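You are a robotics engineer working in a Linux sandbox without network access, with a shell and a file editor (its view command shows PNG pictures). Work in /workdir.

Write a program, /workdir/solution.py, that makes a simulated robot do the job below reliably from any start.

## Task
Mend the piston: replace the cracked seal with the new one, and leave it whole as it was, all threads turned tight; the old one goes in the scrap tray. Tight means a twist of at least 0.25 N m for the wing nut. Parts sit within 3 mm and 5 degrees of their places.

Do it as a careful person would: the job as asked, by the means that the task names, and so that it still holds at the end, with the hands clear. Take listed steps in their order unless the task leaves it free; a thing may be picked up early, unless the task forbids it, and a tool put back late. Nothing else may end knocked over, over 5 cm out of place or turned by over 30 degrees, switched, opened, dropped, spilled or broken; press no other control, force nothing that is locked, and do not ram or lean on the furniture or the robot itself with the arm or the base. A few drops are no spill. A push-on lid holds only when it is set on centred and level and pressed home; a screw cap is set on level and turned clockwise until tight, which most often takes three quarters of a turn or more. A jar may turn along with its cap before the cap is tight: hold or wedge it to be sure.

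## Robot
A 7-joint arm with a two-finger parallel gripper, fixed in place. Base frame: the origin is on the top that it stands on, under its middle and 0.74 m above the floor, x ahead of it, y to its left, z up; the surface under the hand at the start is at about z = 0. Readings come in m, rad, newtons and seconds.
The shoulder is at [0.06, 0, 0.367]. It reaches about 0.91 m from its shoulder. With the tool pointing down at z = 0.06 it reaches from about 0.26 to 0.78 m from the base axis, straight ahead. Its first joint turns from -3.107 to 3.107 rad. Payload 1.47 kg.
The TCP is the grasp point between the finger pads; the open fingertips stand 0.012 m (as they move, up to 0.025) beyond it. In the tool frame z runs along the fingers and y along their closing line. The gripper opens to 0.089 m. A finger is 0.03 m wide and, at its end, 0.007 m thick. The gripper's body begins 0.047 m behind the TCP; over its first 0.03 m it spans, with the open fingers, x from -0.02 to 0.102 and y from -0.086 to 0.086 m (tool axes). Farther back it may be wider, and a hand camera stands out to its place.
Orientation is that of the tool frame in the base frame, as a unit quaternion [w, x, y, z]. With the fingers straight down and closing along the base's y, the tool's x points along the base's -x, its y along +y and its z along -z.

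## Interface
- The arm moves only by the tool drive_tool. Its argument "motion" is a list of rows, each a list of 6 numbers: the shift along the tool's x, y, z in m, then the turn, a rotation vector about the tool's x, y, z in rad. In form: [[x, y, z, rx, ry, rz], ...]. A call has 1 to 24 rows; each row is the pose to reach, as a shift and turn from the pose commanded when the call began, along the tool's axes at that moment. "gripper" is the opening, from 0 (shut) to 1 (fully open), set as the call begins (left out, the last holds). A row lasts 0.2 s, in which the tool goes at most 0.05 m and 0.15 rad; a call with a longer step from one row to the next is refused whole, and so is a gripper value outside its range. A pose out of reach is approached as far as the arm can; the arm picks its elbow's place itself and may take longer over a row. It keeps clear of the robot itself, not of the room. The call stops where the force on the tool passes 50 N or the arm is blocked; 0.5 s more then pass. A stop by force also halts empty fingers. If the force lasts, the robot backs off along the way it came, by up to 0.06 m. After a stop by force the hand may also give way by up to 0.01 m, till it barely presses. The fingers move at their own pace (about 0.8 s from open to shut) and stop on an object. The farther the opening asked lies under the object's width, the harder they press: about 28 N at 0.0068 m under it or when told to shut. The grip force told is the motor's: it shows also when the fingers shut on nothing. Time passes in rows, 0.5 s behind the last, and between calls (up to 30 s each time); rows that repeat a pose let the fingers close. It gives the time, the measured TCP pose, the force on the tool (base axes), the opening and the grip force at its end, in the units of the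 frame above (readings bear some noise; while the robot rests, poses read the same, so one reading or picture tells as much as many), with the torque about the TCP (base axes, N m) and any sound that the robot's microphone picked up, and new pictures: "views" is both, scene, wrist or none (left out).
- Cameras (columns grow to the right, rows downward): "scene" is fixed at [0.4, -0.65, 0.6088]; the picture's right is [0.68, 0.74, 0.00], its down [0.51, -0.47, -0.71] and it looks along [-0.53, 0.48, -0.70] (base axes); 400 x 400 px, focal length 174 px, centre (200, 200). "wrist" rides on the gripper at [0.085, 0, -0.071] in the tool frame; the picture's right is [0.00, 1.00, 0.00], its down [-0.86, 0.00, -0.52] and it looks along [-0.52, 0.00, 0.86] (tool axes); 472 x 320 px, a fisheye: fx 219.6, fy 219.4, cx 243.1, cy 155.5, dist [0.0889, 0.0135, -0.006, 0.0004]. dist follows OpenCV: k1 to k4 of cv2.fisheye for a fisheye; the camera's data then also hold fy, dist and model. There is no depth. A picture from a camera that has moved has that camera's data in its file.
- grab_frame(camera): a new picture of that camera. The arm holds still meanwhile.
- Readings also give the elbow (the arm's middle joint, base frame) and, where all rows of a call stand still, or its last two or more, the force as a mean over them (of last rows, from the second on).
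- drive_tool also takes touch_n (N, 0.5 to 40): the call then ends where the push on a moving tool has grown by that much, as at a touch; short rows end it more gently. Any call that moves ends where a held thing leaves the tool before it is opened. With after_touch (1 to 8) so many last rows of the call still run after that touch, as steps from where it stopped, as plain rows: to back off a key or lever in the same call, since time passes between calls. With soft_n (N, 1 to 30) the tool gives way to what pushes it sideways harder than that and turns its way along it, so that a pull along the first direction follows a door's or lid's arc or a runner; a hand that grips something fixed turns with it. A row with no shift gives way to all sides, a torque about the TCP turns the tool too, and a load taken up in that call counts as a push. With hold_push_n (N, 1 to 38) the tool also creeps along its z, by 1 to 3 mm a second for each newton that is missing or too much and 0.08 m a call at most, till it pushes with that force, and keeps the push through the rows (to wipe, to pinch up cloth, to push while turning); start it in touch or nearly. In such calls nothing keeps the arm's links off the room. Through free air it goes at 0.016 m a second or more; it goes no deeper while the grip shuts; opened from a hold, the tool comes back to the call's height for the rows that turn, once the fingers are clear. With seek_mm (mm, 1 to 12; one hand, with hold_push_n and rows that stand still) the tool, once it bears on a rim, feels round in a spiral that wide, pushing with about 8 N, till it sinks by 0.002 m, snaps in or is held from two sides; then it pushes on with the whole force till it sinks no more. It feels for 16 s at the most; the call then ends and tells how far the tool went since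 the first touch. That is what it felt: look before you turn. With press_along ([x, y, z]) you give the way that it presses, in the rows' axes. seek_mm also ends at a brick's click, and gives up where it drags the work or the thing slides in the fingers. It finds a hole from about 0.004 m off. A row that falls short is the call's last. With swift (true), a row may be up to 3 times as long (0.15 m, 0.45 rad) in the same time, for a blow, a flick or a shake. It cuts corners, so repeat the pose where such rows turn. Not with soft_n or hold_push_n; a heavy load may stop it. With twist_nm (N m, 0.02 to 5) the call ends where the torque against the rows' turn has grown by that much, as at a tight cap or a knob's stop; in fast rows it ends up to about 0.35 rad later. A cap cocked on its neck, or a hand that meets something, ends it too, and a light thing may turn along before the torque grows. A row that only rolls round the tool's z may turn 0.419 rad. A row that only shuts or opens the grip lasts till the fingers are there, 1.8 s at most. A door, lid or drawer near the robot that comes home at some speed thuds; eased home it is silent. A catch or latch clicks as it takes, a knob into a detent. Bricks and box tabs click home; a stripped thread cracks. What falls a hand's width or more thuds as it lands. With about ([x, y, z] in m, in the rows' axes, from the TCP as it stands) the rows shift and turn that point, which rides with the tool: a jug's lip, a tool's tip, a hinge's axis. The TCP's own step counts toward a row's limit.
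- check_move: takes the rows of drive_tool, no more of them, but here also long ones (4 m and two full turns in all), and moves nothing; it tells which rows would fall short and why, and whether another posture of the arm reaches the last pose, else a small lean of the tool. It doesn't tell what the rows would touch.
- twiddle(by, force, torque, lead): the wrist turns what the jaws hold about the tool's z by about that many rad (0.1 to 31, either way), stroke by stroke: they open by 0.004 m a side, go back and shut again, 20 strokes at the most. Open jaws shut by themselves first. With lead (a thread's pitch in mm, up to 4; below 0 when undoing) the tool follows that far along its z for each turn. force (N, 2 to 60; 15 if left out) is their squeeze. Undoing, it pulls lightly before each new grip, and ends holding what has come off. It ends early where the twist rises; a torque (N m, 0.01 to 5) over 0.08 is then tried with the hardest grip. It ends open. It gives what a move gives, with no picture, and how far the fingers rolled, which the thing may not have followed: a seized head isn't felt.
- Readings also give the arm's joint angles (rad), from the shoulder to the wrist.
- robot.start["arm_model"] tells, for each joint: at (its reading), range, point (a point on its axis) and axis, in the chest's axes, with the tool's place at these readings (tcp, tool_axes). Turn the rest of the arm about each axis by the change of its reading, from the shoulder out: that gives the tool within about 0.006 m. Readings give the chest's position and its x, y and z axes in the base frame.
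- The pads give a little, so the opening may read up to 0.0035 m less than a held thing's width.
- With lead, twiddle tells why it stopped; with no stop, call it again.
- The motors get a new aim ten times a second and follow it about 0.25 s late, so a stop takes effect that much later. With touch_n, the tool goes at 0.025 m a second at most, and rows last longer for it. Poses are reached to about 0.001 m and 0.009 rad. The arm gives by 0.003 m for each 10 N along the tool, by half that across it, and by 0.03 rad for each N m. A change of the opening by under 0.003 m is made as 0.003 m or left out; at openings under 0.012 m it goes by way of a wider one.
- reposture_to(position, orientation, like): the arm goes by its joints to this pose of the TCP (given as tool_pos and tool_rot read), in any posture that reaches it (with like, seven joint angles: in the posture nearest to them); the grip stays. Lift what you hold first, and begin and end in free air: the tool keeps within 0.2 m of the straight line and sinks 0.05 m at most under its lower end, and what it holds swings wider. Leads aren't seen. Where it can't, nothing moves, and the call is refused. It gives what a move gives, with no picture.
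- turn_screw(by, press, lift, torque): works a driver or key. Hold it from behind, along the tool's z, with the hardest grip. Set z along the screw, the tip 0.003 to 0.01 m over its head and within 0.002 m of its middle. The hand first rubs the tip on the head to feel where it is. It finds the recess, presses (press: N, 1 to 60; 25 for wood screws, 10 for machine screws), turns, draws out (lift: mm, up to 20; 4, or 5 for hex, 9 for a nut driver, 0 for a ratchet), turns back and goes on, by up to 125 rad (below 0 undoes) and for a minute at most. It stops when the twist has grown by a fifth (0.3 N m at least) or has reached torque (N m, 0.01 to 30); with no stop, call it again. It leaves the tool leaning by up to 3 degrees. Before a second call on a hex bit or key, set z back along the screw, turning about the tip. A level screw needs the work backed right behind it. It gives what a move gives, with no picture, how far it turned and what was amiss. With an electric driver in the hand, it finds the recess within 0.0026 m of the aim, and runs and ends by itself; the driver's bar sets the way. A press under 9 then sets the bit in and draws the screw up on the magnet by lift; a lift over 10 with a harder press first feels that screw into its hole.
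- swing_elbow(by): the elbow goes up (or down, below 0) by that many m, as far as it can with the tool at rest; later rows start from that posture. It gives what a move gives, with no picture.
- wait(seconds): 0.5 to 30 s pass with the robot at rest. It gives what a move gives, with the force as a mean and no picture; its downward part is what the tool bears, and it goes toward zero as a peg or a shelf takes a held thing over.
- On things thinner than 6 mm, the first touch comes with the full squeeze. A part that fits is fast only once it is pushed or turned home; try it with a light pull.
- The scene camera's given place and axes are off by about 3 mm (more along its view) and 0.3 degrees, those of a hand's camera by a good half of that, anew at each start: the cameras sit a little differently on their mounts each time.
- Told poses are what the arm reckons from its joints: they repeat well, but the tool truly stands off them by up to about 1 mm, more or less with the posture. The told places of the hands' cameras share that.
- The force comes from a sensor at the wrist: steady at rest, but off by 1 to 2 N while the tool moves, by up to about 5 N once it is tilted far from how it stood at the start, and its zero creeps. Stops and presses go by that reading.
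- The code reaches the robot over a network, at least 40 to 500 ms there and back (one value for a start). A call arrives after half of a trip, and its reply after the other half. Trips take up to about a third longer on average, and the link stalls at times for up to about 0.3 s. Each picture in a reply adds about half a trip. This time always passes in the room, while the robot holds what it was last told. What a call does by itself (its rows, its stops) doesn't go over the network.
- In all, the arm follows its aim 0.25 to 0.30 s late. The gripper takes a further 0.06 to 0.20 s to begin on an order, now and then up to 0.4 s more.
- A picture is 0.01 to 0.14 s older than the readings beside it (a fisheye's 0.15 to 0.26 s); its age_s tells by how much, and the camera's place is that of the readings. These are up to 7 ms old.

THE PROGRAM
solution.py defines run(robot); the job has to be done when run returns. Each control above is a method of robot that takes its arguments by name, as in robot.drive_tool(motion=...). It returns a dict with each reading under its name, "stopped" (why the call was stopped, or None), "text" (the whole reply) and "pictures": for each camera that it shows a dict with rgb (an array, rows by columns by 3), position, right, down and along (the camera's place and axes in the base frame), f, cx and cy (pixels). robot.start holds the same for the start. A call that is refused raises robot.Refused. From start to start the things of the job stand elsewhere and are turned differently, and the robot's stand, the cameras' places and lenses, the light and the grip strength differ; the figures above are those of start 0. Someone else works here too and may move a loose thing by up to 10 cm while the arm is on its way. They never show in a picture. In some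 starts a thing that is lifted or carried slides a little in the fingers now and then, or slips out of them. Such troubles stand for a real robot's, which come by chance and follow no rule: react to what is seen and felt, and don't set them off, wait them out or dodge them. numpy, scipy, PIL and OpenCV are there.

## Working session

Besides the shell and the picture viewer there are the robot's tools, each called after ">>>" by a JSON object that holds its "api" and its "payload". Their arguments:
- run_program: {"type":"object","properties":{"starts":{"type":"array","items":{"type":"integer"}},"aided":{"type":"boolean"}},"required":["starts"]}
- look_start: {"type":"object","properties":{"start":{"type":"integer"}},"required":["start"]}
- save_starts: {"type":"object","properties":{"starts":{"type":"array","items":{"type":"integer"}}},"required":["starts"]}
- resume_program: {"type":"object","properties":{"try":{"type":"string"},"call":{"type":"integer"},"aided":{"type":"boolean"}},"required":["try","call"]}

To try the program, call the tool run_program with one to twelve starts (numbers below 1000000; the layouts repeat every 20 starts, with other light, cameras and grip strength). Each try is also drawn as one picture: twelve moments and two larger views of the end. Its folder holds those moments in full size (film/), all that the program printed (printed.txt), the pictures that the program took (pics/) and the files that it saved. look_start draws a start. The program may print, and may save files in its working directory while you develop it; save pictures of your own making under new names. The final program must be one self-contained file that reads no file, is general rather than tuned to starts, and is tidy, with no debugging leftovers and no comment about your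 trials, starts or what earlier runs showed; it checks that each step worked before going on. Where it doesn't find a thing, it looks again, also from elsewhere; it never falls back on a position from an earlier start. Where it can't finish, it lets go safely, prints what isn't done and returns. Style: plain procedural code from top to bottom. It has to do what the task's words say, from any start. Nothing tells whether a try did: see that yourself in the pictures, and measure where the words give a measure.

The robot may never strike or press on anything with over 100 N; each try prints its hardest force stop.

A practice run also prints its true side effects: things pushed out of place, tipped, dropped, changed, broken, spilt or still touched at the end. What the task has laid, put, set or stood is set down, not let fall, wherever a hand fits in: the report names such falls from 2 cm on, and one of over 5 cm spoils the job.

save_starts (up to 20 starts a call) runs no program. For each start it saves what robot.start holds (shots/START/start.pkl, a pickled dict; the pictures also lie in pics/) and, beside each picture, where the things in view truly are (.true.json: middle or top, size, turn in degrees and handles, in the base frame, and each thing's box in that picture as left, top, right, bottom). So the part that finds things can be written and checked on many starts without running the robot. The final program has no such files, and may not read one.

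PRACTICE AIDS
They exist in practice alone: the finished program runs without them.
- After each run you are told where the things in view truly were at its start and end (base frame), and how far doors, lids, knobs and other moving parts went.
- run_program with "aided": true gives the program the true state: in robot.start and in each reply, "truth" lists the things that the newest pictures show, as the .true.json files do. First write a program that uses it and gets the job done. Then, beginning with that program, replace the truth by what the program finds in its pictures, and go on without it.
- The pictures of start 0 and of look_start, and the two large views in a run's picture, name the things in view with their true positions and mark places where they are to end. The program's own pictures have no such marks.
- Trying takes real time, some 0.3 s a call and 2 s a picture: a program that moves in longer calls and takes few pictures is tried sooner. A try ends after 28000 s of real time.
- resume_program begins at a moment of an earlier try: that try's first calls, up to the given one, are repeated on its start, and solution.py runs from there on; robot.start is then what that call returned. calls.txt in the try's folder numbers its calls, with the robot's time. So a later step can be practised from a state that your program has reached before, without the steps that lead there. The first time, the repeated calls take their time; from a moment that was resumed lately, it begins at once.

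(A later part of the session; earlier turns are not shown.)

```bash
cd /workdir && cat src/05_head.py src/10_shapes.py src/20_fit.py
```

```text
"""Mend the piston: strip the rod, swap the cracked seal for the new one, rebuild, and tighten the wing nut.

Lengths are in metres and angles in radians, except the parts' sections, which are in millimetres.
A pose is a pair (position, rotation matrix); a part's position is the point under its middle on what it rests on.
"""
from contextlib import suppress
from itertools import product
from types import SimpleNamespace

import cv2
import numpy as np
from scipy.spatial.transform import Rotation

MM = 0.001
UP = np.array([0.0, 0.0, 1.0])

# The robot.
SHOULDER = np.array([0.06, 0.0])
CAMERA_IN_HAND = np.array([0.085, 0.0, -0.071])
FULL_OPENING = 0.089
SWING_OPENING = 0.064            # the fingers pass round the nut's wings
WRIST_BACK = 0.25                # from the TCP back to the wrist
WRIST_REACH = (0.255, 0.69)      # how near and far from the first axis the wrist works low over the table
CARRY_Z = 0.185                  # TCP height at which a held part clears the rod
HIGH_Z = 0.33                    # TCP height that clears everything on the table
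SURVEY_Z = 0.38
HAND_BALLS = np.array([[0, 0.066, -0.065, 0.022], [0, -0.066, -0.065, 0.022], [0, 0.02, -0.1, 0.04],
                       [0, -0.02, -0.1, 0.04], [0.085, 0, -0.071, 0.026], [0.045, 0, -0.071, 0.026],
                       [-0.045, 0, -0.115, 0.03], [0, 0, -0.2, 0.06], [0, 0, -0.28, 0.08]])      # tool x, y, z, radius
TURNING_PITCHES = (1.05, -0.66)  # how far the hand can pitch close over the table, with its camera up and down

# The piston: closed (radius, height) sections of its turned parts, and the outline of a wing.
BODY = [(0, 58), (26, 58), (26, 66), (0, 66)]
SEAL = [(5.5, 0), (26.8, 0), (29, 16.8), (26.1, 16.8), (24, 3), (5.5, 3)]
SPREADER = [(5.5, 0), (22.7, 0), (23.5, 6), (12, 6), (12, 26), (5.5, 26)]
WEIGHT = [(5.5, 0), (21, 0), (21, 4), (19, 4), (19, 7), (13, 9), (13, 17), (5.5, 17)]
NUT = [(5.5, 0), (11, 0), (9.5, 14), (5.5, 14)]
WING = [(10.4, 5.3), (26, 15.5), (25, 24), (17.5, 25), (9.3, 14.3)]
WING_HALF = 2.4
WING_SPAN = 0.051
SPREADER_PORTS = (17, 3, 6)      # six ports: their distance from the axis, radius and height
CELL = 0.25                      # grain of the section masks
ROD_TOP = 0.125
THREAD_START = 0.1212            # the nut's underside when it rests on the thread
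PITCH = 0.0015
TIGHT = 0.55                     # N m, well over the 0.25 asked
STROKE_END = np.pi / 2 + 0.3     # the last joint's angle at the end of a stroke on the nut
BLOCK_HALF, BLOCK_TOP = np.array([0.042, 0.031]), 0.028
LUG_HALF, LUG_TOP = np.array([0.066, 0.012]), 0.012
TRAY_HALF, TRAY_RIM, TRAY_FLOOR = np.array([0.069, 0.054]), 0.032, 0.004

# Tints: brightness, redness and yellowness against the table's, each as the usual values and their spread.
BRASS = ((-0.35, 0.17, 0.54), (0.6, 0.08, 0.21))
DEEP_BRASS = ((-0.55, 0.22, 0.88), (0.7, 0.1, 0.25))
IRON = ((-0.65, -0.045, -0.11), (0.35, 0.06, 0.08))
OLD_LEATHER = ((-1.13, 0.05, 0.02), (0.3, 0.08, 0.1))
NEW_LEATHER = ((-0.42, 0.29, 0.33), (0.45, 0.07, 0.13))
GREEN = ((-0.7, -0.21, 0.0), (0.5, 0.09, 0.1))
GRAIN = 0.0025                   # cell size of the maps in which things are searched
CLUTTER_GRAIN = 0.008
WIDE_SEARCH = (6, 4, 3, 2, 1.5, 1.2, 1.2)      # pixels over which a fit looks for edges, round by round


class Setback(Exception):
    """A step did not work, but may be tried again."""


class Failure(Exception):
    """A step did not work in any of its attempts."""


# ---------------------------------------------------------------- geometry

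def wrap(angle, period=2 * np.pi):
    return (angle + period / 2) % period - period / 2


def spin(yaw):
    return Rotation.from_euler("z", yaw).as_matrix()


def at(point, z):
    return np.array([point[0], point[1], z])


def apart(points, point):
    """Level distance."""
    return np.linalg.norm(np.asarray(points)[..., :2] - point[:2], axis=-1)


def level_grid(middle, half, step):
    """A square of points on the table."""
    ticks = step * np.arange(-round(half / step), round(half / step) + 1)
    return at(middle, 0.0) + np.stack([*np.meshgrid(ticks, ticks), np.zeros((len(ticks),) * 2)], axis=-1)


def pose_of(reading):
    w, x, y, z = reading["tool_rot"]
    return np.array(reading["tool_pos"], float), Rotation.from_quat([x, y, z, w]).as_matrix()


def placed(pose, points):
    return points @ pose[1].T + pose[0]


def compose(outer, inner):
    return placed(outer, inner[0]), outer[1] @ inner[1]


def invert(pose):
    return -pose[0] @ pose[1], pose[1].T


def split(rotation):
    """A rotation as a yaw, followed by a lean given as a level rotation vector."""
    axis = np.cross(UP, rotation[:, 2])
    lean = axis / (np.linalg.norm(axis) + 1e-12) * np.arccos(np.clip(rotation[2, 2], -1, 1))
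    level = Rotation.from_rotvec(-lean).as_matrix() @ rotation
    return np.arctan2(level[1, 0], level[0, 0]), lean


def yaw_of(pose):
    return split(pose[1])[0]


def hand_rotation(yaw, lean=np.zeros(3)):
    """The hand pointing down, with its camera on the side opposite to yaw."""
    return Rotation.from_rotvec(lean).as_matrix() @ spin(yaw) @ np.diag([-1.0, 1.0, -1.0])


def hand_angles(rotation):
    return split(rotation @ np.diag([-1.0, 1.0, -1.0]))


def polar(point):
    """Distance and bearing from the arm's first axis."""
    offset = point[:2] - SHOULDER
    return np.hypot(*offset), np.arctan2(offset[1], offset[0])


def roll_at(point, yaw):
    """The last joint's angle with the hand at this place and yaw; the same rule gives the yaw for a roll."""
    return wrap(np.pi + polar(point)[1] - yaw)


def outward_lean(point, angle):
    """The lean that points the fingers away from the robot by this angle."""
    bearing = polar(point)[1]
    return angle * np.array([np.sin(bearing), -np.cos(bearing), 0.0])


def lean_at(point):
    """The lean that brings a place very near or very far within reach."""
    distance = polar(point)[0]
    return outward_lean(point, np.arcsin(np.clip((distance - np.clip(distance, *WRIST_REACH)) / WRIST_BACK, -0.5, 0.5)))


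def tip_reach(opening):
    """How far the fingertips stand beyond the TCP."""
    return float(np.interp(opening, [0.026, 0.044, 0.062, 0.08, 0.089], [0.025, 0.0235, 0.0205, 0.0158, 0.012]))
# ---------------------------------------------------------------- models of the parts

def make_shape(sections, wing=None, ports=None):
    """A solid of revolution from closed (radius, height) sections in mm, with two flat wings or six ports if given."""
    def mask(polygons):
        grid = np.zeros((640, 160), np.uint8)
        for polygon in polygons:
            cv2.fillPoly(grid, [np.round(np.array(polygon) / CELL).astype(np.int32)], 1)
        return cv2.erode(grid, np.ones((3, 3), np.uint8)) > 0

    circles = [(0.0, 0.0, radius, height) for radius, height in sorted({c for section in sections for c in section})]
    if ports:
        circles += [(ports[0] * np.cos(a), ports[0] * np.sin(a), *ports[1:]) for a in np.arange(6) * np.pi / 3]
    points, tangents = [], []
    for x, y, radius, height in circles:
        for a in np.linspace(0, 2 * np.pi, int(radius * 3) + 8, endpoint=False):
            points.append([x + radius * np.cos(a), y + radius * np.sin(a), height])
            tangents.append([-np.sin(a), np.cos(a), 0.0])
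    for (x0, z0), (x1, z1) in zip(wing or [], (wing or [])[1:]):
        length = np.hypot(x1 - x0, z1 - z0)
        for t in np.arange(1.0, length, 2.0) / length:
            for sx, sy in ((1, 1), (1, -1), (-1, 1), (-1, -1)):
                points.append([sx * (x0 + t * (x1 - x0)), sy * WING_HALF, z0 + t * (z1 - z0)])
                tangents.append([sx * (x1 - x0) / length, 0.0, (z1 - z0) / length])
    for x, z in (wing or [])[1:-1]:
        points += [[side * x, y, z] for side in (-1, 1) for y in (-1.2, 0.0, 1.2)]
        tangents += [[0.0, 1.0, 0.0]] * 6
    walls = [(a, b) for section in sections for a, b in zip(section, section[1:]) if b[1] - a[1] > 3]
    return SimpleNamespace(points=np.array(points) * MM, tangents=np.array(tangents), walls=walls,
                           body=mask(sections), wings=mask([wing]) if wing else None, frame=(np.zeros(3), np.eye(3)))


def make_rim(half, height):
    """The four straight edges of a level rectangle."""
    sides = [(np.array([x, y]), np.array([-y, x])) for x, y in ((1, 0), (0, 1), (-1, 0), (0, -1))]
    steps = np.linspace(-0.85, 0.85, 40)
    return SimpleNamespace(points=np.array([at((out + t * along) * half, height) for out, along in sides for t in steps]),
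                           tangents=np.array([at(along, 0.0) for _, along in sides for _ in steps]),
                           walls=[], body=np.zeros((640, 160), bool), wings=None, frame=(np.zeros(3), np.eye(3)))


def whole_piston():
    def raised(section, height):
        return [(r, z + height) for r, z in section]

    return make_shape([BODY, raised(SEAL, 66), raised(SPREADER, 69), raised(WEIGHT, 95), raised(NUT, 112)],
                      wing=raised(WING, 112))


def make_stance(shape, width, tips, period=None):
    """A part's stance: it is gripped where it is that wide, with the fingertips that high; after a turn by period it
    looks the same (None if it is round)."""
    points = placed(shape.frame, shape.points)
    return SimpleNamespace(**vars(shape), width=width, tips=tips, period=period, fallen=shape.frame[1][2, 2] < 0.99,
                           radius=apart(points, np.zeros(2)).max(), height=points[:, 2].max())


def fallen(shape, degrees, waist, width):
    """The stance of a part tipped towards x by so many degrees; it is gripped across y, at waist along its axis."""
    rotation = Rotation.from_euler("zy", [90, degrees], degrees=True).as_matrix()
    grip, lowest = waist * rotation[:, 2], (shape.points @ rotation[2]).min()
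    tipped = SimpleNamespace(**{**vars(shape), "frame": (-at(grip, lowest), rotation)})
    period = 2 * np.pi if degrees < 180 else None if shape.wings is None else np.pi
    return make_stance(tipped, width, max(grip[2] - lowest - 0.0057, 0.0015), period)


def make_part(name, tint, seat, stances):
    """seat: its height on the rod; stances: the ways it can rest, upright first."""
    return SimpleNamespace(name=name, tint=tint, seat=seat, stances=stances, stance=stances[0],
                           pose=None, in_hand=None, seen_in_hand=None, held_width=None)


def make_parts():
    nut, weight, spreader, seal = make_shape([NUT], wing=WING), make_shape([WEIGHT]), make_shape([SPREADER]), make_shape([SEAL])
    seal_stances = [make_stance(seal, 0.0576, 0.004)] + [fallen(seal, tilt, 0.009, 0.057) for tilt in (97.5, 180)]
    return SimpleNamespace(
        nut=make_part("wing nut", BRASS, 0.112, [make_stance(nut, 0.0212, 0.003, np.pi)]
                      + [fallen(nut, tilt, 0.0155, WING_SPAN) for tilt in (96, 123, 180)]),
        weight=make_part("valve weight", IRON, 0.095, [make_stance(weight, 0.026, 0.0098)]
                         + [fallen(weight, tilt, 0.002, 0.042) for tilt in (121.6, 180)]),
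        spreader=make_part("spreader", DEEP_BRASS, 0.069,
                           [make_stance(make_shape([SPREADER], ports=SPREADER_PORTS), 0.024, 0.0155, np.pi / 3)]
                           + [fallen(spreader, tilt, 0.005, 0.047) for tilt in (120, 180)]),
        old_seal=make_part("cracked seal", OLD_LEATHER, 0.066, seal_stances),
        new_seal=make_part("seal", NEW_LEATHER, 0.066, seal_stances))
# ---------------------------------------------------------------- fitting models to wrist pictures

def project(view, points, mount):
    """Pixels of base-frame points in a wrist picture; mount is the camera's shift and turn on its bracket."""
    d = ((points - view.place) @ view.axes - mount[:3]) @ Rotation.from_rotvec(mount[3:]).as_matrix()
    side = np.hypot(d[..., 0], d[..., 1]) + 1e-12
    angle = np.arctan2(side, d[..., 2])
    bent = angle * np.polyval(np.r_[view.dist[::-1], 1.0], np.minimum(angle, 1.5) ** 2)
    return view.centre + view.focal * d[..., :2] * (bent / side)[..., None]


def sample(image, pixels):
    """Image values between pixels, for an array of pixels of any shape."""
    flat = np.zeros((-(-pixels[..., 0].size // 1000) * 1000, 2), np.float32)
    flat[:pixels[..., 0].size] = pixels.reshape(-1, 2)
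    values = cv2.remap(image, flat.reshape(-1, 1000, 2), None, cv2.INTER_LINEAR, borderMode=cv2.BORDER_REPLICATE)
    return values.reshape(len(flat), -1)[:pixels[..., 0].size].reshape(pixels.shape[:-1] + image.shape[2:])


def camera_axes(picture):
    u, _, vt = np.linalg.svd(np.array([picture["right"], picture["down"], picture["along"]], float).T)
    return u @ vt


def make_view(picture, reading, bracket):
    """A wrist picture with the hand's pose; bracket leads from the TCP to the camera, in the camera's axes."""
    rgb, axes = np.asarray(picture["rgb"], np.float32), camera_axes(picture)
    return SimpleNamespace(rgb=rgb, smooth=cv2.GaussianBlur(rgb, (0, 0), 0.7), axes=axes,
                           place=pose_of(reading)[0] + axes @ bracket, dist=np.array(picture["dist"], float),
                           focal=np.array([picture["f"], picture["fy"]]),
                           centre=np.array([picture["cx"], picture["cy"]]),
                           tool=pose_of(reading), opening=reading["opening"])


def in_sight(view, points, mount):
    """Which points lie in the picture and are hidden by neither the fingers nor the hand."""
    pixels = project(view, points, mount)
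    height, width = view.rgb.shape[:2]
    seen = np.all((pixels > 3) & (pixels < [width - 4, height - 35]), axis=-1)
    eye = (view.place + view.axes @ mount[:3] - view.tool[0]) @ view.tool[1]
    ray = (points - view.tool[0]) @ view.tool[1] - eye
    ray[..., 1] = np.abs(ray[..., 1]) + 1e-9
    eye[1] = 0.0
    half, tip = view.opening / 2, tip_reach(view.opening)
    for low, high in (([-0.016, half - 0.0005, tip - 0.06], [0.016, half + 0.009, tip + 0.001]),
                      ([-0.016, half + 0.004, tip - 0.1], [0.016, half + 0.016, tip - 0.02]),
                      ([-0.018, half + 0.004, tip - 0.1], [0.018, 0.09, tip - 0.045])):
        a, b = (np.array(low) - eye) / ray, (np.array(high) - eye) / ray
        enter, leave = np.minimum(a, b).max(axis=-1), np.maximum(a, b).min(axis=-1)
        seen &= ~((enter < leave) & (enter < 1.0) & (leave > 0.0))
    return seen


def inside(shape, points):
    """Which points, in the shape's own frame, lie in its material."""
    x, y, z = np.moveaxis(points / MM, -1, 0)
    row = np.clip(np.round(z / CELL), 0, 639).astype(int)
    hit = shape.body[row, np.minimum(np.round(np.hypot(x, y) / CELL), 159).astype(int)]
    if shape.wings is not None:
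        hit |= shape.wings[row, np.minimum(np.round(np.abs(x) / CELL), 159).astype(int)] & (np.abs(y) < WING_HALF - CELL)
    return hit & (z > 0)


def outline(shape, pose, view, mount):
    """The shape's edges that the picture can show: their points relative to the pose, and their pixel normals."""
    pose = compose(pose, shape.frame)
    eye = (view.place - pose[0]) @ pose[1]
    points, tangents = [shape.points], [shape.tangents]
    for (r0, z0), (r1, z1) in shape.walls:
        slope = (r1 - r0) / (z1 - z0)
        graze = (r0 + slope * (eye[2] / MM - z0)) * MM / np.hypot(eye[0], eye[1])
        if abs(graze) < 0.9:
            z = np.arange(z0 + 1.0, z1, 2.0)[:, None]
            for a in np.arctan2(eye[1], eye[0]) + np.arccos(graze) * np.array([-1, 1]):
                outward = np.array([np.cos(a), np.sin(a), 0.0])
                points.append(((r0 + slope * (z - z0)) * outward + z * UP) * MM)
                tangents.append(np.tile(slope * outward + UP, (len(z), 1)))
    points, tangents = np.vstack(points), np.vstack(tangents)
    rays = (eye - points) / np.linalg.norm(eye - points, axis=1, keepdims=True)
    seen = ~inside(shape, points[:, None] + rays[:, None] * np.arange(0.6, 70, 0.8)[:, None] * MM).any(axis=1)
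    seen &= in_sight(view, placed(pose, points), mount)
    points, tangents = points[seen], tangents[seen]
    along = project(view, placed(pose, points + tangents * 1e-4), mount) - project(view, placed(pose, points), mount)
    along /= np.linalg.norm(along, axis=1, keepdims=True) + 1e-12
    return placed(shape.frame, points), along[:, ::-1] * [1, -1]


def contrast(view, pixels, normals):
    """The colour step across each pixel along its normal."""
    return np.linalg.norm(sample(view.smooth, pixels + 0.7 * normals) - sample(view.smooth, pixels - 0.7 * normals), axis=-1)


def nearest_edges(view, pixels, normals, reach):
    """For each pixel, how far along its normal the picture's edge lies, and how much to trust that."""
    offsets = np.arange(-reach - 0.5, reach + 0.75, 0.25)
    steps = contrast(view, pixels[:, None] + offsets[:, None] * normals[:, None], normals[:, None])
    steps = cv2.GaussianBlur(steps, (5, 1), 1.0)
    before, here, after = steps[:, :-2], steps[:, 1:-1], steps[:, 2:]
    merit = np.where((here > before) & (here >= after), here * np.exp(-(offsets[1:-1] / reach) ** 2), 0.0)
    best = (np.arange(len(pixels)), merit.argmax(axis=1))
    finer = 0.125 * (after[best] - before[best]) / np.maximum(2 * here[best] - before[best] - after[best], 1e-6)
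    strength = np.where(merit[best] > 0, here[best], 0.0)
    return offsets[1:-1][best[1]] + np.clip(finer, -0.25, 0.25), strength ** 2 / (strength ** 2 + 12.0 ** 2)


def fit(shape, pose, views, mount, slack, axes=np.eye(3), reaches=(3, 2, 1.5, 1.2, 1.2)):
    """Fit the shape's pose to the pictures' edges.

    slack says how far the shift and the turn about the given axes may stray from the pose given, and, with six more
    numbers, how far the camera's mount may. Returns the pose, the mount and the share of the edges that match.
    """
    slack = np.r_[slack, np.zeros(12 - len(slack))]
    free = np.flatnonzero(slack)

    def state(x):
        change = np.zeros(12)
        change[free] = x * slack[free]
        turn = Rotation.from_rotvec(axes @ change[3:6]).as_matrix()
        return (pose[0] + axes @ change[:3], turn @ pose[1]), mount + change[6:]

    x, match = np.zeros(len(free)), 0.0
    for reach in reaches:
        rows, misses, trusts = [], [], []
        now, now_mount = state(x)
        nudged = [state(x + 1e-3 * step) for step in np.eye(len(free))]
        for view in views:
            points, normals = outline(shape, now, view, now_mount)
            if len(points) < 20:
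                continue
            pixels = project(view, placed(now, points), now_mount)
            miss, trust = nearest_edges(view, pixels, normals, reach)
            moved = [project(view, placed(p, points), m) - pixels for p, m in nudged]
            rows.append(np.einsum("kni,ni->nk", np.array(moved), normals) / 1e-3)
            misses.append(miss)
            trusts.append(trust)
        if not rows:
            return pose, mount, 0.0
        rows, misses, trusts = np.vstack(rows), np.concatenate(misses), np.concatenate(trusts)
        step = np.zeros(len(free))
        for _ in range(5):
            agree = trusts / (1 + ((misses - rows @ step) / (0.35 * reach)) ** 2)
            step = np.linalg.solve((rows.T * agree) @ rows + np.eye(len(free)), (rows.T * agree) @ misses - x)
        x, match = x + step, float(np.mean(trusts * (np.abs(misses - rows @ step) < 0.6)))
    return (*state(x), match)


def best_fit(shape, poses, views, mount, span, slack, step=0.0015):
    """Try the poses, each shifted over a level grid, and fit the most promising; returns the best pose and its match."""
    grid = level_grid(np.zeros(2), span, step).reshape(-1, 3)
    guesses = []
    for pose in poses:
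        scores = np.zeros(len(grid))
        for view in views:
            points, normals = outline(shape, pose, view, mount)
            if len(points) >= 20:
                points, normals = points[::2], normals[::2]
                pixels = project(view, placed(pose, points) + grid[:, None], mount)
                steps = contrast(view, pixels, normals) - 0.7 * contrast(view, pixels, normals[:, ::-1] * [1, -1])
                scores += np.tanh(steps / 25).mean(axis=1)
        guesses.append((scores.max(), (pose[0] + grid[scores.argmax()], pose[1])))
    guesses.sort(key=lambda guess: -guess[0])
    fits = [fit(shape, pose, views, mount, slack) for _, pose in guesses[:4]]
    pose, _, match = max(fits, key=lambda result: result[2])
    return pose, match
```

```bash
cd /workdir && cat src/30_find.py src/35_room.py src/40_motion.py src/45_search.py
```

```text
# ---------------------------------------------------------------- finding things by their tint

def tints(view, mount):
    """Each pixel's brightness, redness and yellowness, as log ratios to those of the table."""
    logs = np.log(view.smooth + 6.0)
    image = np.stack([logs.mean(axis=-1), logs[..., 0] - logs[..., 1], logs[..., 1] - logs[..., 2]], axis=-1)
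    points = level_grid(view.place, 0.2, 0.01)
    values = sample(image, project(view, points, mount))[in_sight(view, points, mount)]
    table = np.median(values, axis=0)
    for _ in range(4):
        nearest = np.argsort(np.linalg.norm((values - table) / [0.3, 0.04, 0.06], axis=1))
        table = np.median(values[nearest[:len(values) // 2]], axis=0)
    return image - table


def likeness(view, mount, tint):
    """How well each pixel agrees with a tint."""
    return np.float32(np.exp(-0.5 * (((tints(view, mount) - tint[0]) / tint[1]) ** 2).sum(axis=-1)))


def bareness(view, mount):
    """Which pixels show bare table, lit or shaded: not coloured, pale or black, and not among sharp edges like print."""
    bright, red, yellow = np.moveaxis(cv2.GaussianBlur(tints(view, mount), (0, 0), 0.8), -1, 0)
    odd = (np.abs(red) > 0.09) | (np.abs(yellow) > 0.14) | (bright - 3 * red - 3 * yellow > 0.42) | (bright < -0.9)
    odd = np.uint8(odd | (np.hypot(*np.gradient(bright)) > 0.045))
    for operation, size in ((cv2.MORPH_CLOSE, 21), (cv2.MORPH_OPEN, 7)):
        odd = cv2.morphologyEx(odd, operation, cv2.getStructuringElement(cv2.MORPH_ELLIPSE, (size, size)))
    return np.float32(1 - odd)


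def seen_mean(views, maps, points, mount):
    """The mean of one map for each view, over the views that see the points; it shrinks where few do."""
    seen = np.array([in_sight(view, points, mount) for view in views])
    return (np.array(maps) * seen).sum(axis=0) / (seen.sum(axis=0) + 0.5)


def layer(views, measure, points, mount, *arguments):
    """A measure of the pictures, looked up at a level grid of points."""
    maps = [sample(measure(view, mount, *arguments), project(view, points, mount)) for view in views]
    return np.float32(seen_mean(views, maps, points, mount))


def ring_mean(image, inner, outer):
    """The mean of a map between two distances from each cell."""
    distance = np.linalg.norm(level_grid(np.zeros(2), outer, GRAIN), axis=-1)
    kernel = np.float32((distance >= inner) & (distance <= outer))
    return cv2.filter2D(image, -1, kernel / kernel.sum(), borderType=cv2.BORDER_CONSTANT)


def peaks(grid, scores, count):
    """The places of a map's best few local maxima, with their scores."""
    found = []
    for _ in range(count):
        best = np.unravel_index(scores.argmax(), scores.shape)
        found.append((grid[best], scores[best]))
        scores = np.where(apart(grid, grid[best]) < 0.025, -np.inf, scores)
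    return found


def spot_piston(views, mount, middle):
    """The piston's rough pose, or None: brass at the nut's height over a green block, with bare table around."""
    grid = level_grid(middle, 0.5, GRAIN)
    scores = (ring_mean(layer(views, likeness, grid + 0.122 * UP, mount, BRASS), 0, 0.011)
              * ring_mean(layer(views, likeness, grid + BLOCK_TOP * UP, mount, GREEN), 0.02, 0.04)
              * ring_mean(layer(views, bareness, grid, mount), 0.09, 0.13))
    (spot, score), = peaks(grid, scores, 1)
    pose, match = best_fit(whole_piston(), [(spot, spin(yaw)) for yaw in np.arange(12) * np.pi / 12], views, mount, 0.014,
                           [0.004, 0.004, 0, 0, 0, 0.15], step=0.002)
    note("spot piston", pose[0], float(score), match)
    return pose if match > 0.2 and score * match > 0.003 else None


def spot_tray(views, mount, middle):
    """The tray's pose, or None, from the four straight edges of its rim."""
    grid, rim, maps = level_grid(middle, 0.45, GRAIN), make_rim(TRAY_HALF, TRAY_RIM), []
    for view in views:
        dy, dx = np.gradient(sample(view.smooth, project(view, grid + TRAY_RIM * UP, mount)), axis=(0, 1))
        doubled = ((dx + 1j * dy) ** 2).mean(axis=-1)
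        maps.append(doubled / (np.abs(doubled) + 6.0 ** 2))
    edges, guesses = seen_mean(views, maps, grid + TRAY_RIM * UP, mount), []
    for yaw in np.arange(0, np.pi, 0.06):
        kernel = np.zeros((81, 81), np.float32)
        column, row = np.round(rim.points @ spin(yaw).T / GRAIN + 40).astype(int).T[:2]
        np.add.at(kernel, (row, column), np.where(rim.tangents[:, 1] != 0, 1.0, -1.0))
        scores = cv2.filter2D(np.float32((edges * np.exp(-2j * yaw)).real), -1, kernel, borderType=cv2.BORDER_CONSTANT)
        (spot, score), = peaks(grid, scores, 1)
        guesses.append((score, (spot, spin(yaw))))
    guesses.sort(key=lambda guess: -guess[0])
    pose, match = best_fit(rim, [pose for _, pose in guesses[:6]], views, mount, 0.002, [0.004, 0.004, 0, 0, 0, 0.1], 0.002)
    note("spot tray", pose[0], match)
    return pose if match > 0.4 else None


def part_spots(part, views, mount, middle):
    """Likely places of a loose part, best first: patches of its tint and size that stand out from their surroundings."""
    grid, size = level_grid(middle, 0.45, GRAIN), part.stances[0]
    alike = layer(views, likeness, grid + 0.01 * UP, mount, part.tint)
    scores = ring_mean(alike, 0, size.width / 2) - ring_mean(alike, size.radius + 0.006, size.radius + 0.014)
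    note("spots", part.name, [(np.round(spot[:2] * 1000), round(float(score), 2)) for spot, score in peaks(grid, scores, 8)])
    return [spot for spot, score in peaks(grid, scores, 8) if score > 0.08]


def tint_share(job, part, stance, pose, views):
    """How well the pictures have the part's tint just inside its edges."""
    shades = []
    for view in views:
        points = placed(pose, outline(stance, pose, view, job.mount)[0] * [0.85, 0.85, 1.0])
        if len(points):
            shades += list(sample(likeness(view, job.mount, part.tint), project(view, points, job.mount)))
    return np.mean(shades or [0.0])


def recognise(job, part, stances, places, views, span, height_slack=0.0, yaw=0.0):
    """Look for the part in these stances within span of the places, and note how and where it rests.

    Returns by what factor its edges match better than they must, or 0 if it is not there.
    """
    across, best = max(0.0005, min(span, 0.003)), 0.0
    for stance in stances:
        turns = np.arange(-0.5, 0.5, 0.13 / stance.period) * stance.period if stance.period else [0.0]
        pose, match = best_fit(stance, [(place, spin(yaw + turn)) for place in places for turn in turns], views, job.mount,
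                               span, [across, across, height_slack, 0, 0, 0.1 * bool(stance.period)])
        note("recognise", part.name, round(np.degrees(np.arccos(stance.frame[1][2, 2]))), pose[0], np.degrees(split(pose[1])[0]), match, float(tint_share(job, part, stance, pose, views)))
        if match > max(best, job.least_match) and tint_share(job, part, stance, pose, views) > 0.1:
            part.stance, part.pose, best = stance, pose, match
    return best / job.least_match
# ---------------------------------------------------------------- room on the table

def on_rod(job, part):
    return part.in_hand is None and apart(part.pose[0], job.rod) < 0.003


def in_tray(job, points, margin):
    return np.all(np.abs(placed(invert(job.tray), points)[..., :2]) < TRAY_HALF + margin, axis=-1)


def ring(middle, radius, height):
    return np.array([at(middle + spin(a) @ [radius, 0.0, 0.0], height) for a in np.arange(20) * np.pi / 10])


def obstacles(job, without=None, piston=True):
    """All that stands on the table, as columns (x, y, height). A thing of unknown kind counts as taller the wider it is."""
    if job.covered is None:
        return np.zeros((0, 3))
    grid = level_grid(job.rod, 0.48, CLUTTER_GRAIN)
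    covered = job.covered & (apart(grid, job.rod) > 0.075) & ~in_tray(job, grid, 0.02)
    columns = [placed(job.tray, make_rim(TRAY_HALF, TRAY_RIM).points)]
    if piston:
        columns += [placed(job.block, make_rim(half, top).points) for half, top in ((BLOCK_HALF, BLOCK_TOP), (LUG_HALF, LUG_TOP))]
        columns += [ring(job.rod, 0.026, job.parts.old_seal.seat), ring(job.rod, 0.005, ROD_TOP)]
    for part in vars(job.parts).values():
        if part.pose is not None and part.in_hand is None:
            covered &= apart(grid, part.pose[0]) > part.stance.radius + 0.025
            if part is not without and (piston or not on_rod(job, part)):
                columns.append(ring(part.pose[0], part.stance.radius, part.pose[0][2] + part.stance.height))
    depth = cv2.distanceTransform(np.uint8(covered), cv2.DIST_L2, 3)[covered] * CLUTTER_GRAIN
    return np.vstack(columns + [np.c_[grid[covered][:, :2], np.minimum(0.01 + 1.6 * depth, 0.27)]])


def tall_things(job):
    things = obstacles(job)
    return things[things[:, 2] > 0.14]


def clearance(things, pose, opening):
    """The least gap between the hand and these columns."""
    tip = tip_reach(opening)
    fingers = [[x, side * (opening / 2 + out), tip - back, radius] for x in (-0.009, 0.009) for side in (-1, 1)
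               for out, back, radius in ((0.004, 0.005, 0.006), (0.008, 0.03, 0.009))]
    balls = np.vstack([HAND_BALLS, fingers])
    centres, things = placed(pose, balls[:, :3]), things[apart(things, pose[0]) < 0.35]
    level = np.linalg.norm(centres[:, None, :2] - things[:, :2], axis=-1)
    return float((np.hypot(level, np.maximum(centres[:, None, 2] - things[:, 2], 0)) - balls[:, 3:]).min(initial=0.1))


def ease(things, pose, opening):
    """How well a hand pose keeps clear of things, with the last joint near its middle."""
    return min(clearance(things, pose, opening), 0.025) - 0.002 * abs(roll_at(pose[0], hand_angles(pose[1])[0]))


def yaws_for(point, yaw=0.0, period=None):
    """The yaws that are as good as this one, if the last joint allows them."""
    step = period or np.pi / 12
    yaws = yaw + step * np.arange(round(2 * np.pi / step))
    return yaws[np.abs(roll_at(point, yaws)) < 2.6]


def free_spots(job, near, far):
    """Patches of bare table between these distances from the arm's first axis, the roomy ones near the piston first."""
    things, spots = obstacles(job), level_grid(job.rod, 0.3, 0.015).reshape(-1, 3)
    spots = spots[(apart(spots, SHOULDER) > near) & (apart(spots, SHOULDER) < far) & ~in_tray(job, spots, 0.0)]
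    return sorted(spots, key=lambda spot: 0.15 * apart(spot, job.rod) - min(apart(things, spot).min(), 0.085))
# ---------------------------------------------------------------- moving the arm

def hand(job):
    return pose_of(job.reading)


def drive(job, rows, **options):
    """Run the rows; returns whether they ran to their end."""
    job.reading = job.robot.drive_tool(motion=np.array(rows, float).tolist(), **options)
    if "left the tool" in (job.reading["stopped"] or ""):
        raise Setback("the part slipped out of the fingers")
    return not job.reading["stopped"] and "out of reach" not in job.reading["text"]


def move(job, pose, step=0.035, **options):
    """Go straight to the pose, rolling the way that the last joint allows; returns whether nothing stopped the hand."""
    yaw_end, lean_end = hand_angles(pose[1])
    while True:
        here, rotation = hand(job)
        yaw, lean = hand_angles(rotation)
        joint = job.reading["joint angles"][6]
        roll = joint + wrap(roll_at(here, yaw) - joint)
        turn = wrap(polar(pose[0])[1] - polar(here)[1]) - (roll_at(pose[0], yaw_end) - roll)
        count = int(max(np.linalg.norm(pose[0] - here) / step, (abs(turn) + np.linalg.norm(lean_end - lean)) / 0.14)) + 1
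        rows = []
        for t in np.arange(1, min(count, 21) + 1) / count:
            reached = hand_rotation(yaw + t * turn, lean + t * (lean_end - lean))
            rows.append(np.r_[t * (pose[0] - here) @ rotation, Rotation.from_matrix(rotation.T @ reached).as_rotvec()])
        if not drive(job, rows, **options):
            return False
        if count <= 21:
            return True


def go(job, pose, **options):
    """A move through free air, which nothing should stop."""
    if not move(job, pose, **options) and np.linalg.norm(hand(job)[0] - pose[0]) > 0.01:
        raise Setback("the hand did not get where it was sent")


def shift(job, offset, step=0.03, **options):
    """Shift the hand along a straight line without turning it; returns whether nothing stopped it."""
    count = int(np.ceil(np.linalg.norm(offset) / step))
    row = np.r_[np.asarray(offset) @ hand(job)[1] / max(count, 1), 0.0, 0.0, 0.0]
    return all(drive(job, np.outer(np.arange(1, min(count - done, 24) + 1), row), **options)
               for done in range(0, count, 24))


def rise(job, z):
    if hand(job)[0][2] < z - 0.002:
        shift(job, (z - hand(job)[0][2]) * UP)


def set_opening(job, width):
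    drive(job, [np.zeros(6)], gripper=float(np.clip(width / FULL_OPENING, 0.0, 1.0)))


def reposture(job, pose):
    """Go to the pose with the elbow up and the arm in one plane."""
    x, y, z, w = Rotation.from_matrix(pose[1]).as_quat()
    like = [polar(pose[0])[1], 0.0, 0.0, 2.3, 0.0, 0.9, roll_at(pose[0], hand_angles(pose[1])[0])]
    try:
        job.reading = job.robot.reposture_to(position=pose[0].tolist(), orientation=[w, x, y, z],
                                             like=[float(angle) for angle in like])
    except job.robot.Refused:
        go(job, pose)


def travel(job, pose, **options):
    """Go up, across above whatever is in the way, and down to the pose, feeling the way beside tall things.

    An elbow that has wandered is put back on the way.
    """
    tall = tall_things(job)
    if pose[0][2] < HIGH_Z and (apart(tall, pose[0]) < 0.17).any():
        options["touch_n"] = 5
    in_the_way = any((apart(tall, point) < 0.05).any() for point in np.linspace(hand(job)[0], pose[0], 15))
    height = max(HIGH_Z if in_the_way else CARRY_Z, pose[0][2])
    rise(job, min(height, HIGH_Z))
    joints = job.reading["joint angles"]
    if abs(joints[2]) > 0.5 or abs(joints[4]) > 0.9:
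        rise(job, HIGH_Z)
        reposture(job, hand(job))
    if pose[0][2] < height:
        above = (at(pose[0], height), pose[1])
        if not move(job, above, **options) and apart(hand(job)[0], pose[0]) > 0.04:
            raise Setback("the hand met something on its way")
    go(job, pose, **options)


def look(job):
    """A wrist picture, taken at rest."""
    drive(job, [np.zeros(6)], views="wrist")
    return make_view(job.reading["pictures"]["wrist"], job.reading, job.bracket)


def hover(point, roll, z=CARRY_Z):
    return at(point, z), hand_rotation(roll_at(point, roll), lean_at(point))


def look_from(job, poses):
    views = []
    for pose in poses:
        travel(job, pose, gripper=1.0)
        views.append(look(job))
    return views


def survey_pose(bearing, distance):
    """High over the table, with the camera looking nearly straight down."""
    point = at(SHOULDER + distance * np.array([np.cos(bearing), np.sin(bearing)]), SURVEY_Z)
    return point, hand_rotation(np.pi + bearing, outward_lean(point, 0.43))


def survey(job, bearing):
    """Pictures from five places around this bearing; the grip stays as it is."""
    views = []
    for offset, distance in ((-0.36, 0.47), (-0.18, 0.38), (0.0, 0.53), (0.36, 0.47), (0.18, 0.38)):
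        travel(job, survey_pose(bearing + offset, distance))
        views.append(look(job))
    return views
# ---------------------------------------------------------------- looking for things

def find_piston(job):
    """Find the piston from above; close pictures from four sides then give its place and the camera's true mount."""
    first = polar(hand(job)[0])[1]
    rise(job, SURVEY_Z)
    reposture(job, survey_pose(first, 0.42))
    for bearing in first + np.array([0.0, 0.7, -0.7, 1.4, -1.4]):
        views = survey(job, bearing)
        pose = spot_piston(views, job.mount, views[2].place)
        if pose is None:
            continue
        go(job, hover(pose[0], -2.2, HIGH_Z))
        views = look_from(job, [hover(pose[0], roll, z) for roll, z in ((-2.2, 0.21), (-0.75, 0.185), (0.75, 0.21), (2.2, 0.185))])
        mount = job.mount
        for _ in range(3):
            pose, mount, match = fit(whole_piston(), pose, views, mount, [0.005, 0.005, 0, 0, 0, 0.1] + [0.002] * 3 + [0.003] * 3,
                                     reaches=WIDE_SEARCH)
        note("stack", pose[0], np.degrees(split(pose[1])[0]), mount, match)
        if match > 0.24:
            job.rod, job.rod_yaw, job.mount, job.least_match = pose[0], yaw_of(pose), mount, 0.72 * match
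            turned = [(job.rod, spin(yaw)) for yaw in np.arange(0, np.pi, 0.05)]
            job.block = best_fit(make_rim(BLOCK_HALF, BLOCK_TOP), turned, views, mount, 0.0, [0, 0, 0, 0, 0, 0.1])[0]
            note("block", np.degrees(split(job.block[1])[0]))
            for part in (job.parts.nut, job.parts.weight, job.parts.spreader, job.parts.old_seal):
                part.pose = (at(job.rod, part.seat), pose[1])
            return
    raise Setback("the piston is not to be seen")


def survey_table(job, offset=0.0):
    """Look over the table round the piston: note where the tray is and what is covered, and return the pictures."""
    for turn in (0.0, 0.5, -0.5):
        views = survey(job, polar(job.rod)[1] + offset + turn)
        tray = spot_tray(views, job.mount, job.rod)
        if tray is not None:
            job.tray = tray
            job.covered = layer(views, bareness, level_grid(job.rod, 0.48, CLUTTER_GRAIN) + 0.005 * UP, job.mount) < 0.27
            return views
    raise Setback("the scrap tray is not to be seen")


def see_on_rod(job, part):
    """Look at the rod from two sides; returns whether the part is on it, and notes how high."""
    roll = 0.9 if job.reading["joint angles"][6] > 0 else -0.9
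    views = look_from(job, [hover(job.rod, roll), hover(job.rod, -roll)])
    places = [at(job.rod, z) for z in np.arange(part.seat, ROD_TOP + 0.001, 0.002)]
    if not recognise(job, part, part.stances[:1], places, views, 0.0, 0.002):
        return False
    part.pose[0][:2] = job.rod[:2]
    return True


def see_at(job, part, spot):
    """Look closely at a spot from two sides, if there is room to; returns whether the part lies there, and notes how."""
    part.pose = None
    things, away = obstacles(job), np.arctan2(*(job.rod - spot)[1::-1])
    poses = [hover(spot, roll) for roll in sorted(np.clip(roll_at(spot, away + np.array([-0.7, 0.7])), -2.6, 2.6))]
    if not 0.15 < polar(spot)[0] < 0.8 or min(clearance(things, pose, FULL_OPENING) for pose in poses) < 0.01:
        return False
    places = [at(spot, z) for z in ([0.003, BLOCK_TOP] if apart(spot, job.rod) < 0.055 else [0.003])]
    beside_others = any(other.pose is not None and apart(other.pose[0], spot) < 0.04 for other in vars(job.parts).values())
    needed = 1.4 if part is job.parts.nut and beside_others else 1.0      # bits of round parts can pass for the nut
    if recognise(job, part, part.stances, places, look_from(job, poses), 0.018, 0.004) < needed:
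        part.pose = None
        return False
    if part.pose[0][2] < 0.002:
        part.pose[0][2] = 0.0
    return True


def find_on_table(job, part):
    """Search the table for a part, from farther round if need be; places where other parts lie are tried last."""
    part.pose = None
    others = [other for other in vars(job.parts).values() if other.pose is not None]
    taken = [other.pose[0] for other in others]
    for offset in (0.0, 0.5, -0.5):
        spots = part_spots(part, survey_table(job, offset), job.mount, job.rod)
        tall = tall_things(job)
        spots = [spot for spot in spots if not (apart(tall, spot) < 0.04).any()][:4]
        spots.sort(key=lambda spot: (apart(taken, spot) < 0.02).any())
        for spot in spots + [other.pose[0] for other in others if not on_rod(job, other)]:
            if see_at(job, part, spot):
                return
    raise Setback(f"the {part.name} is not to be seen")
```

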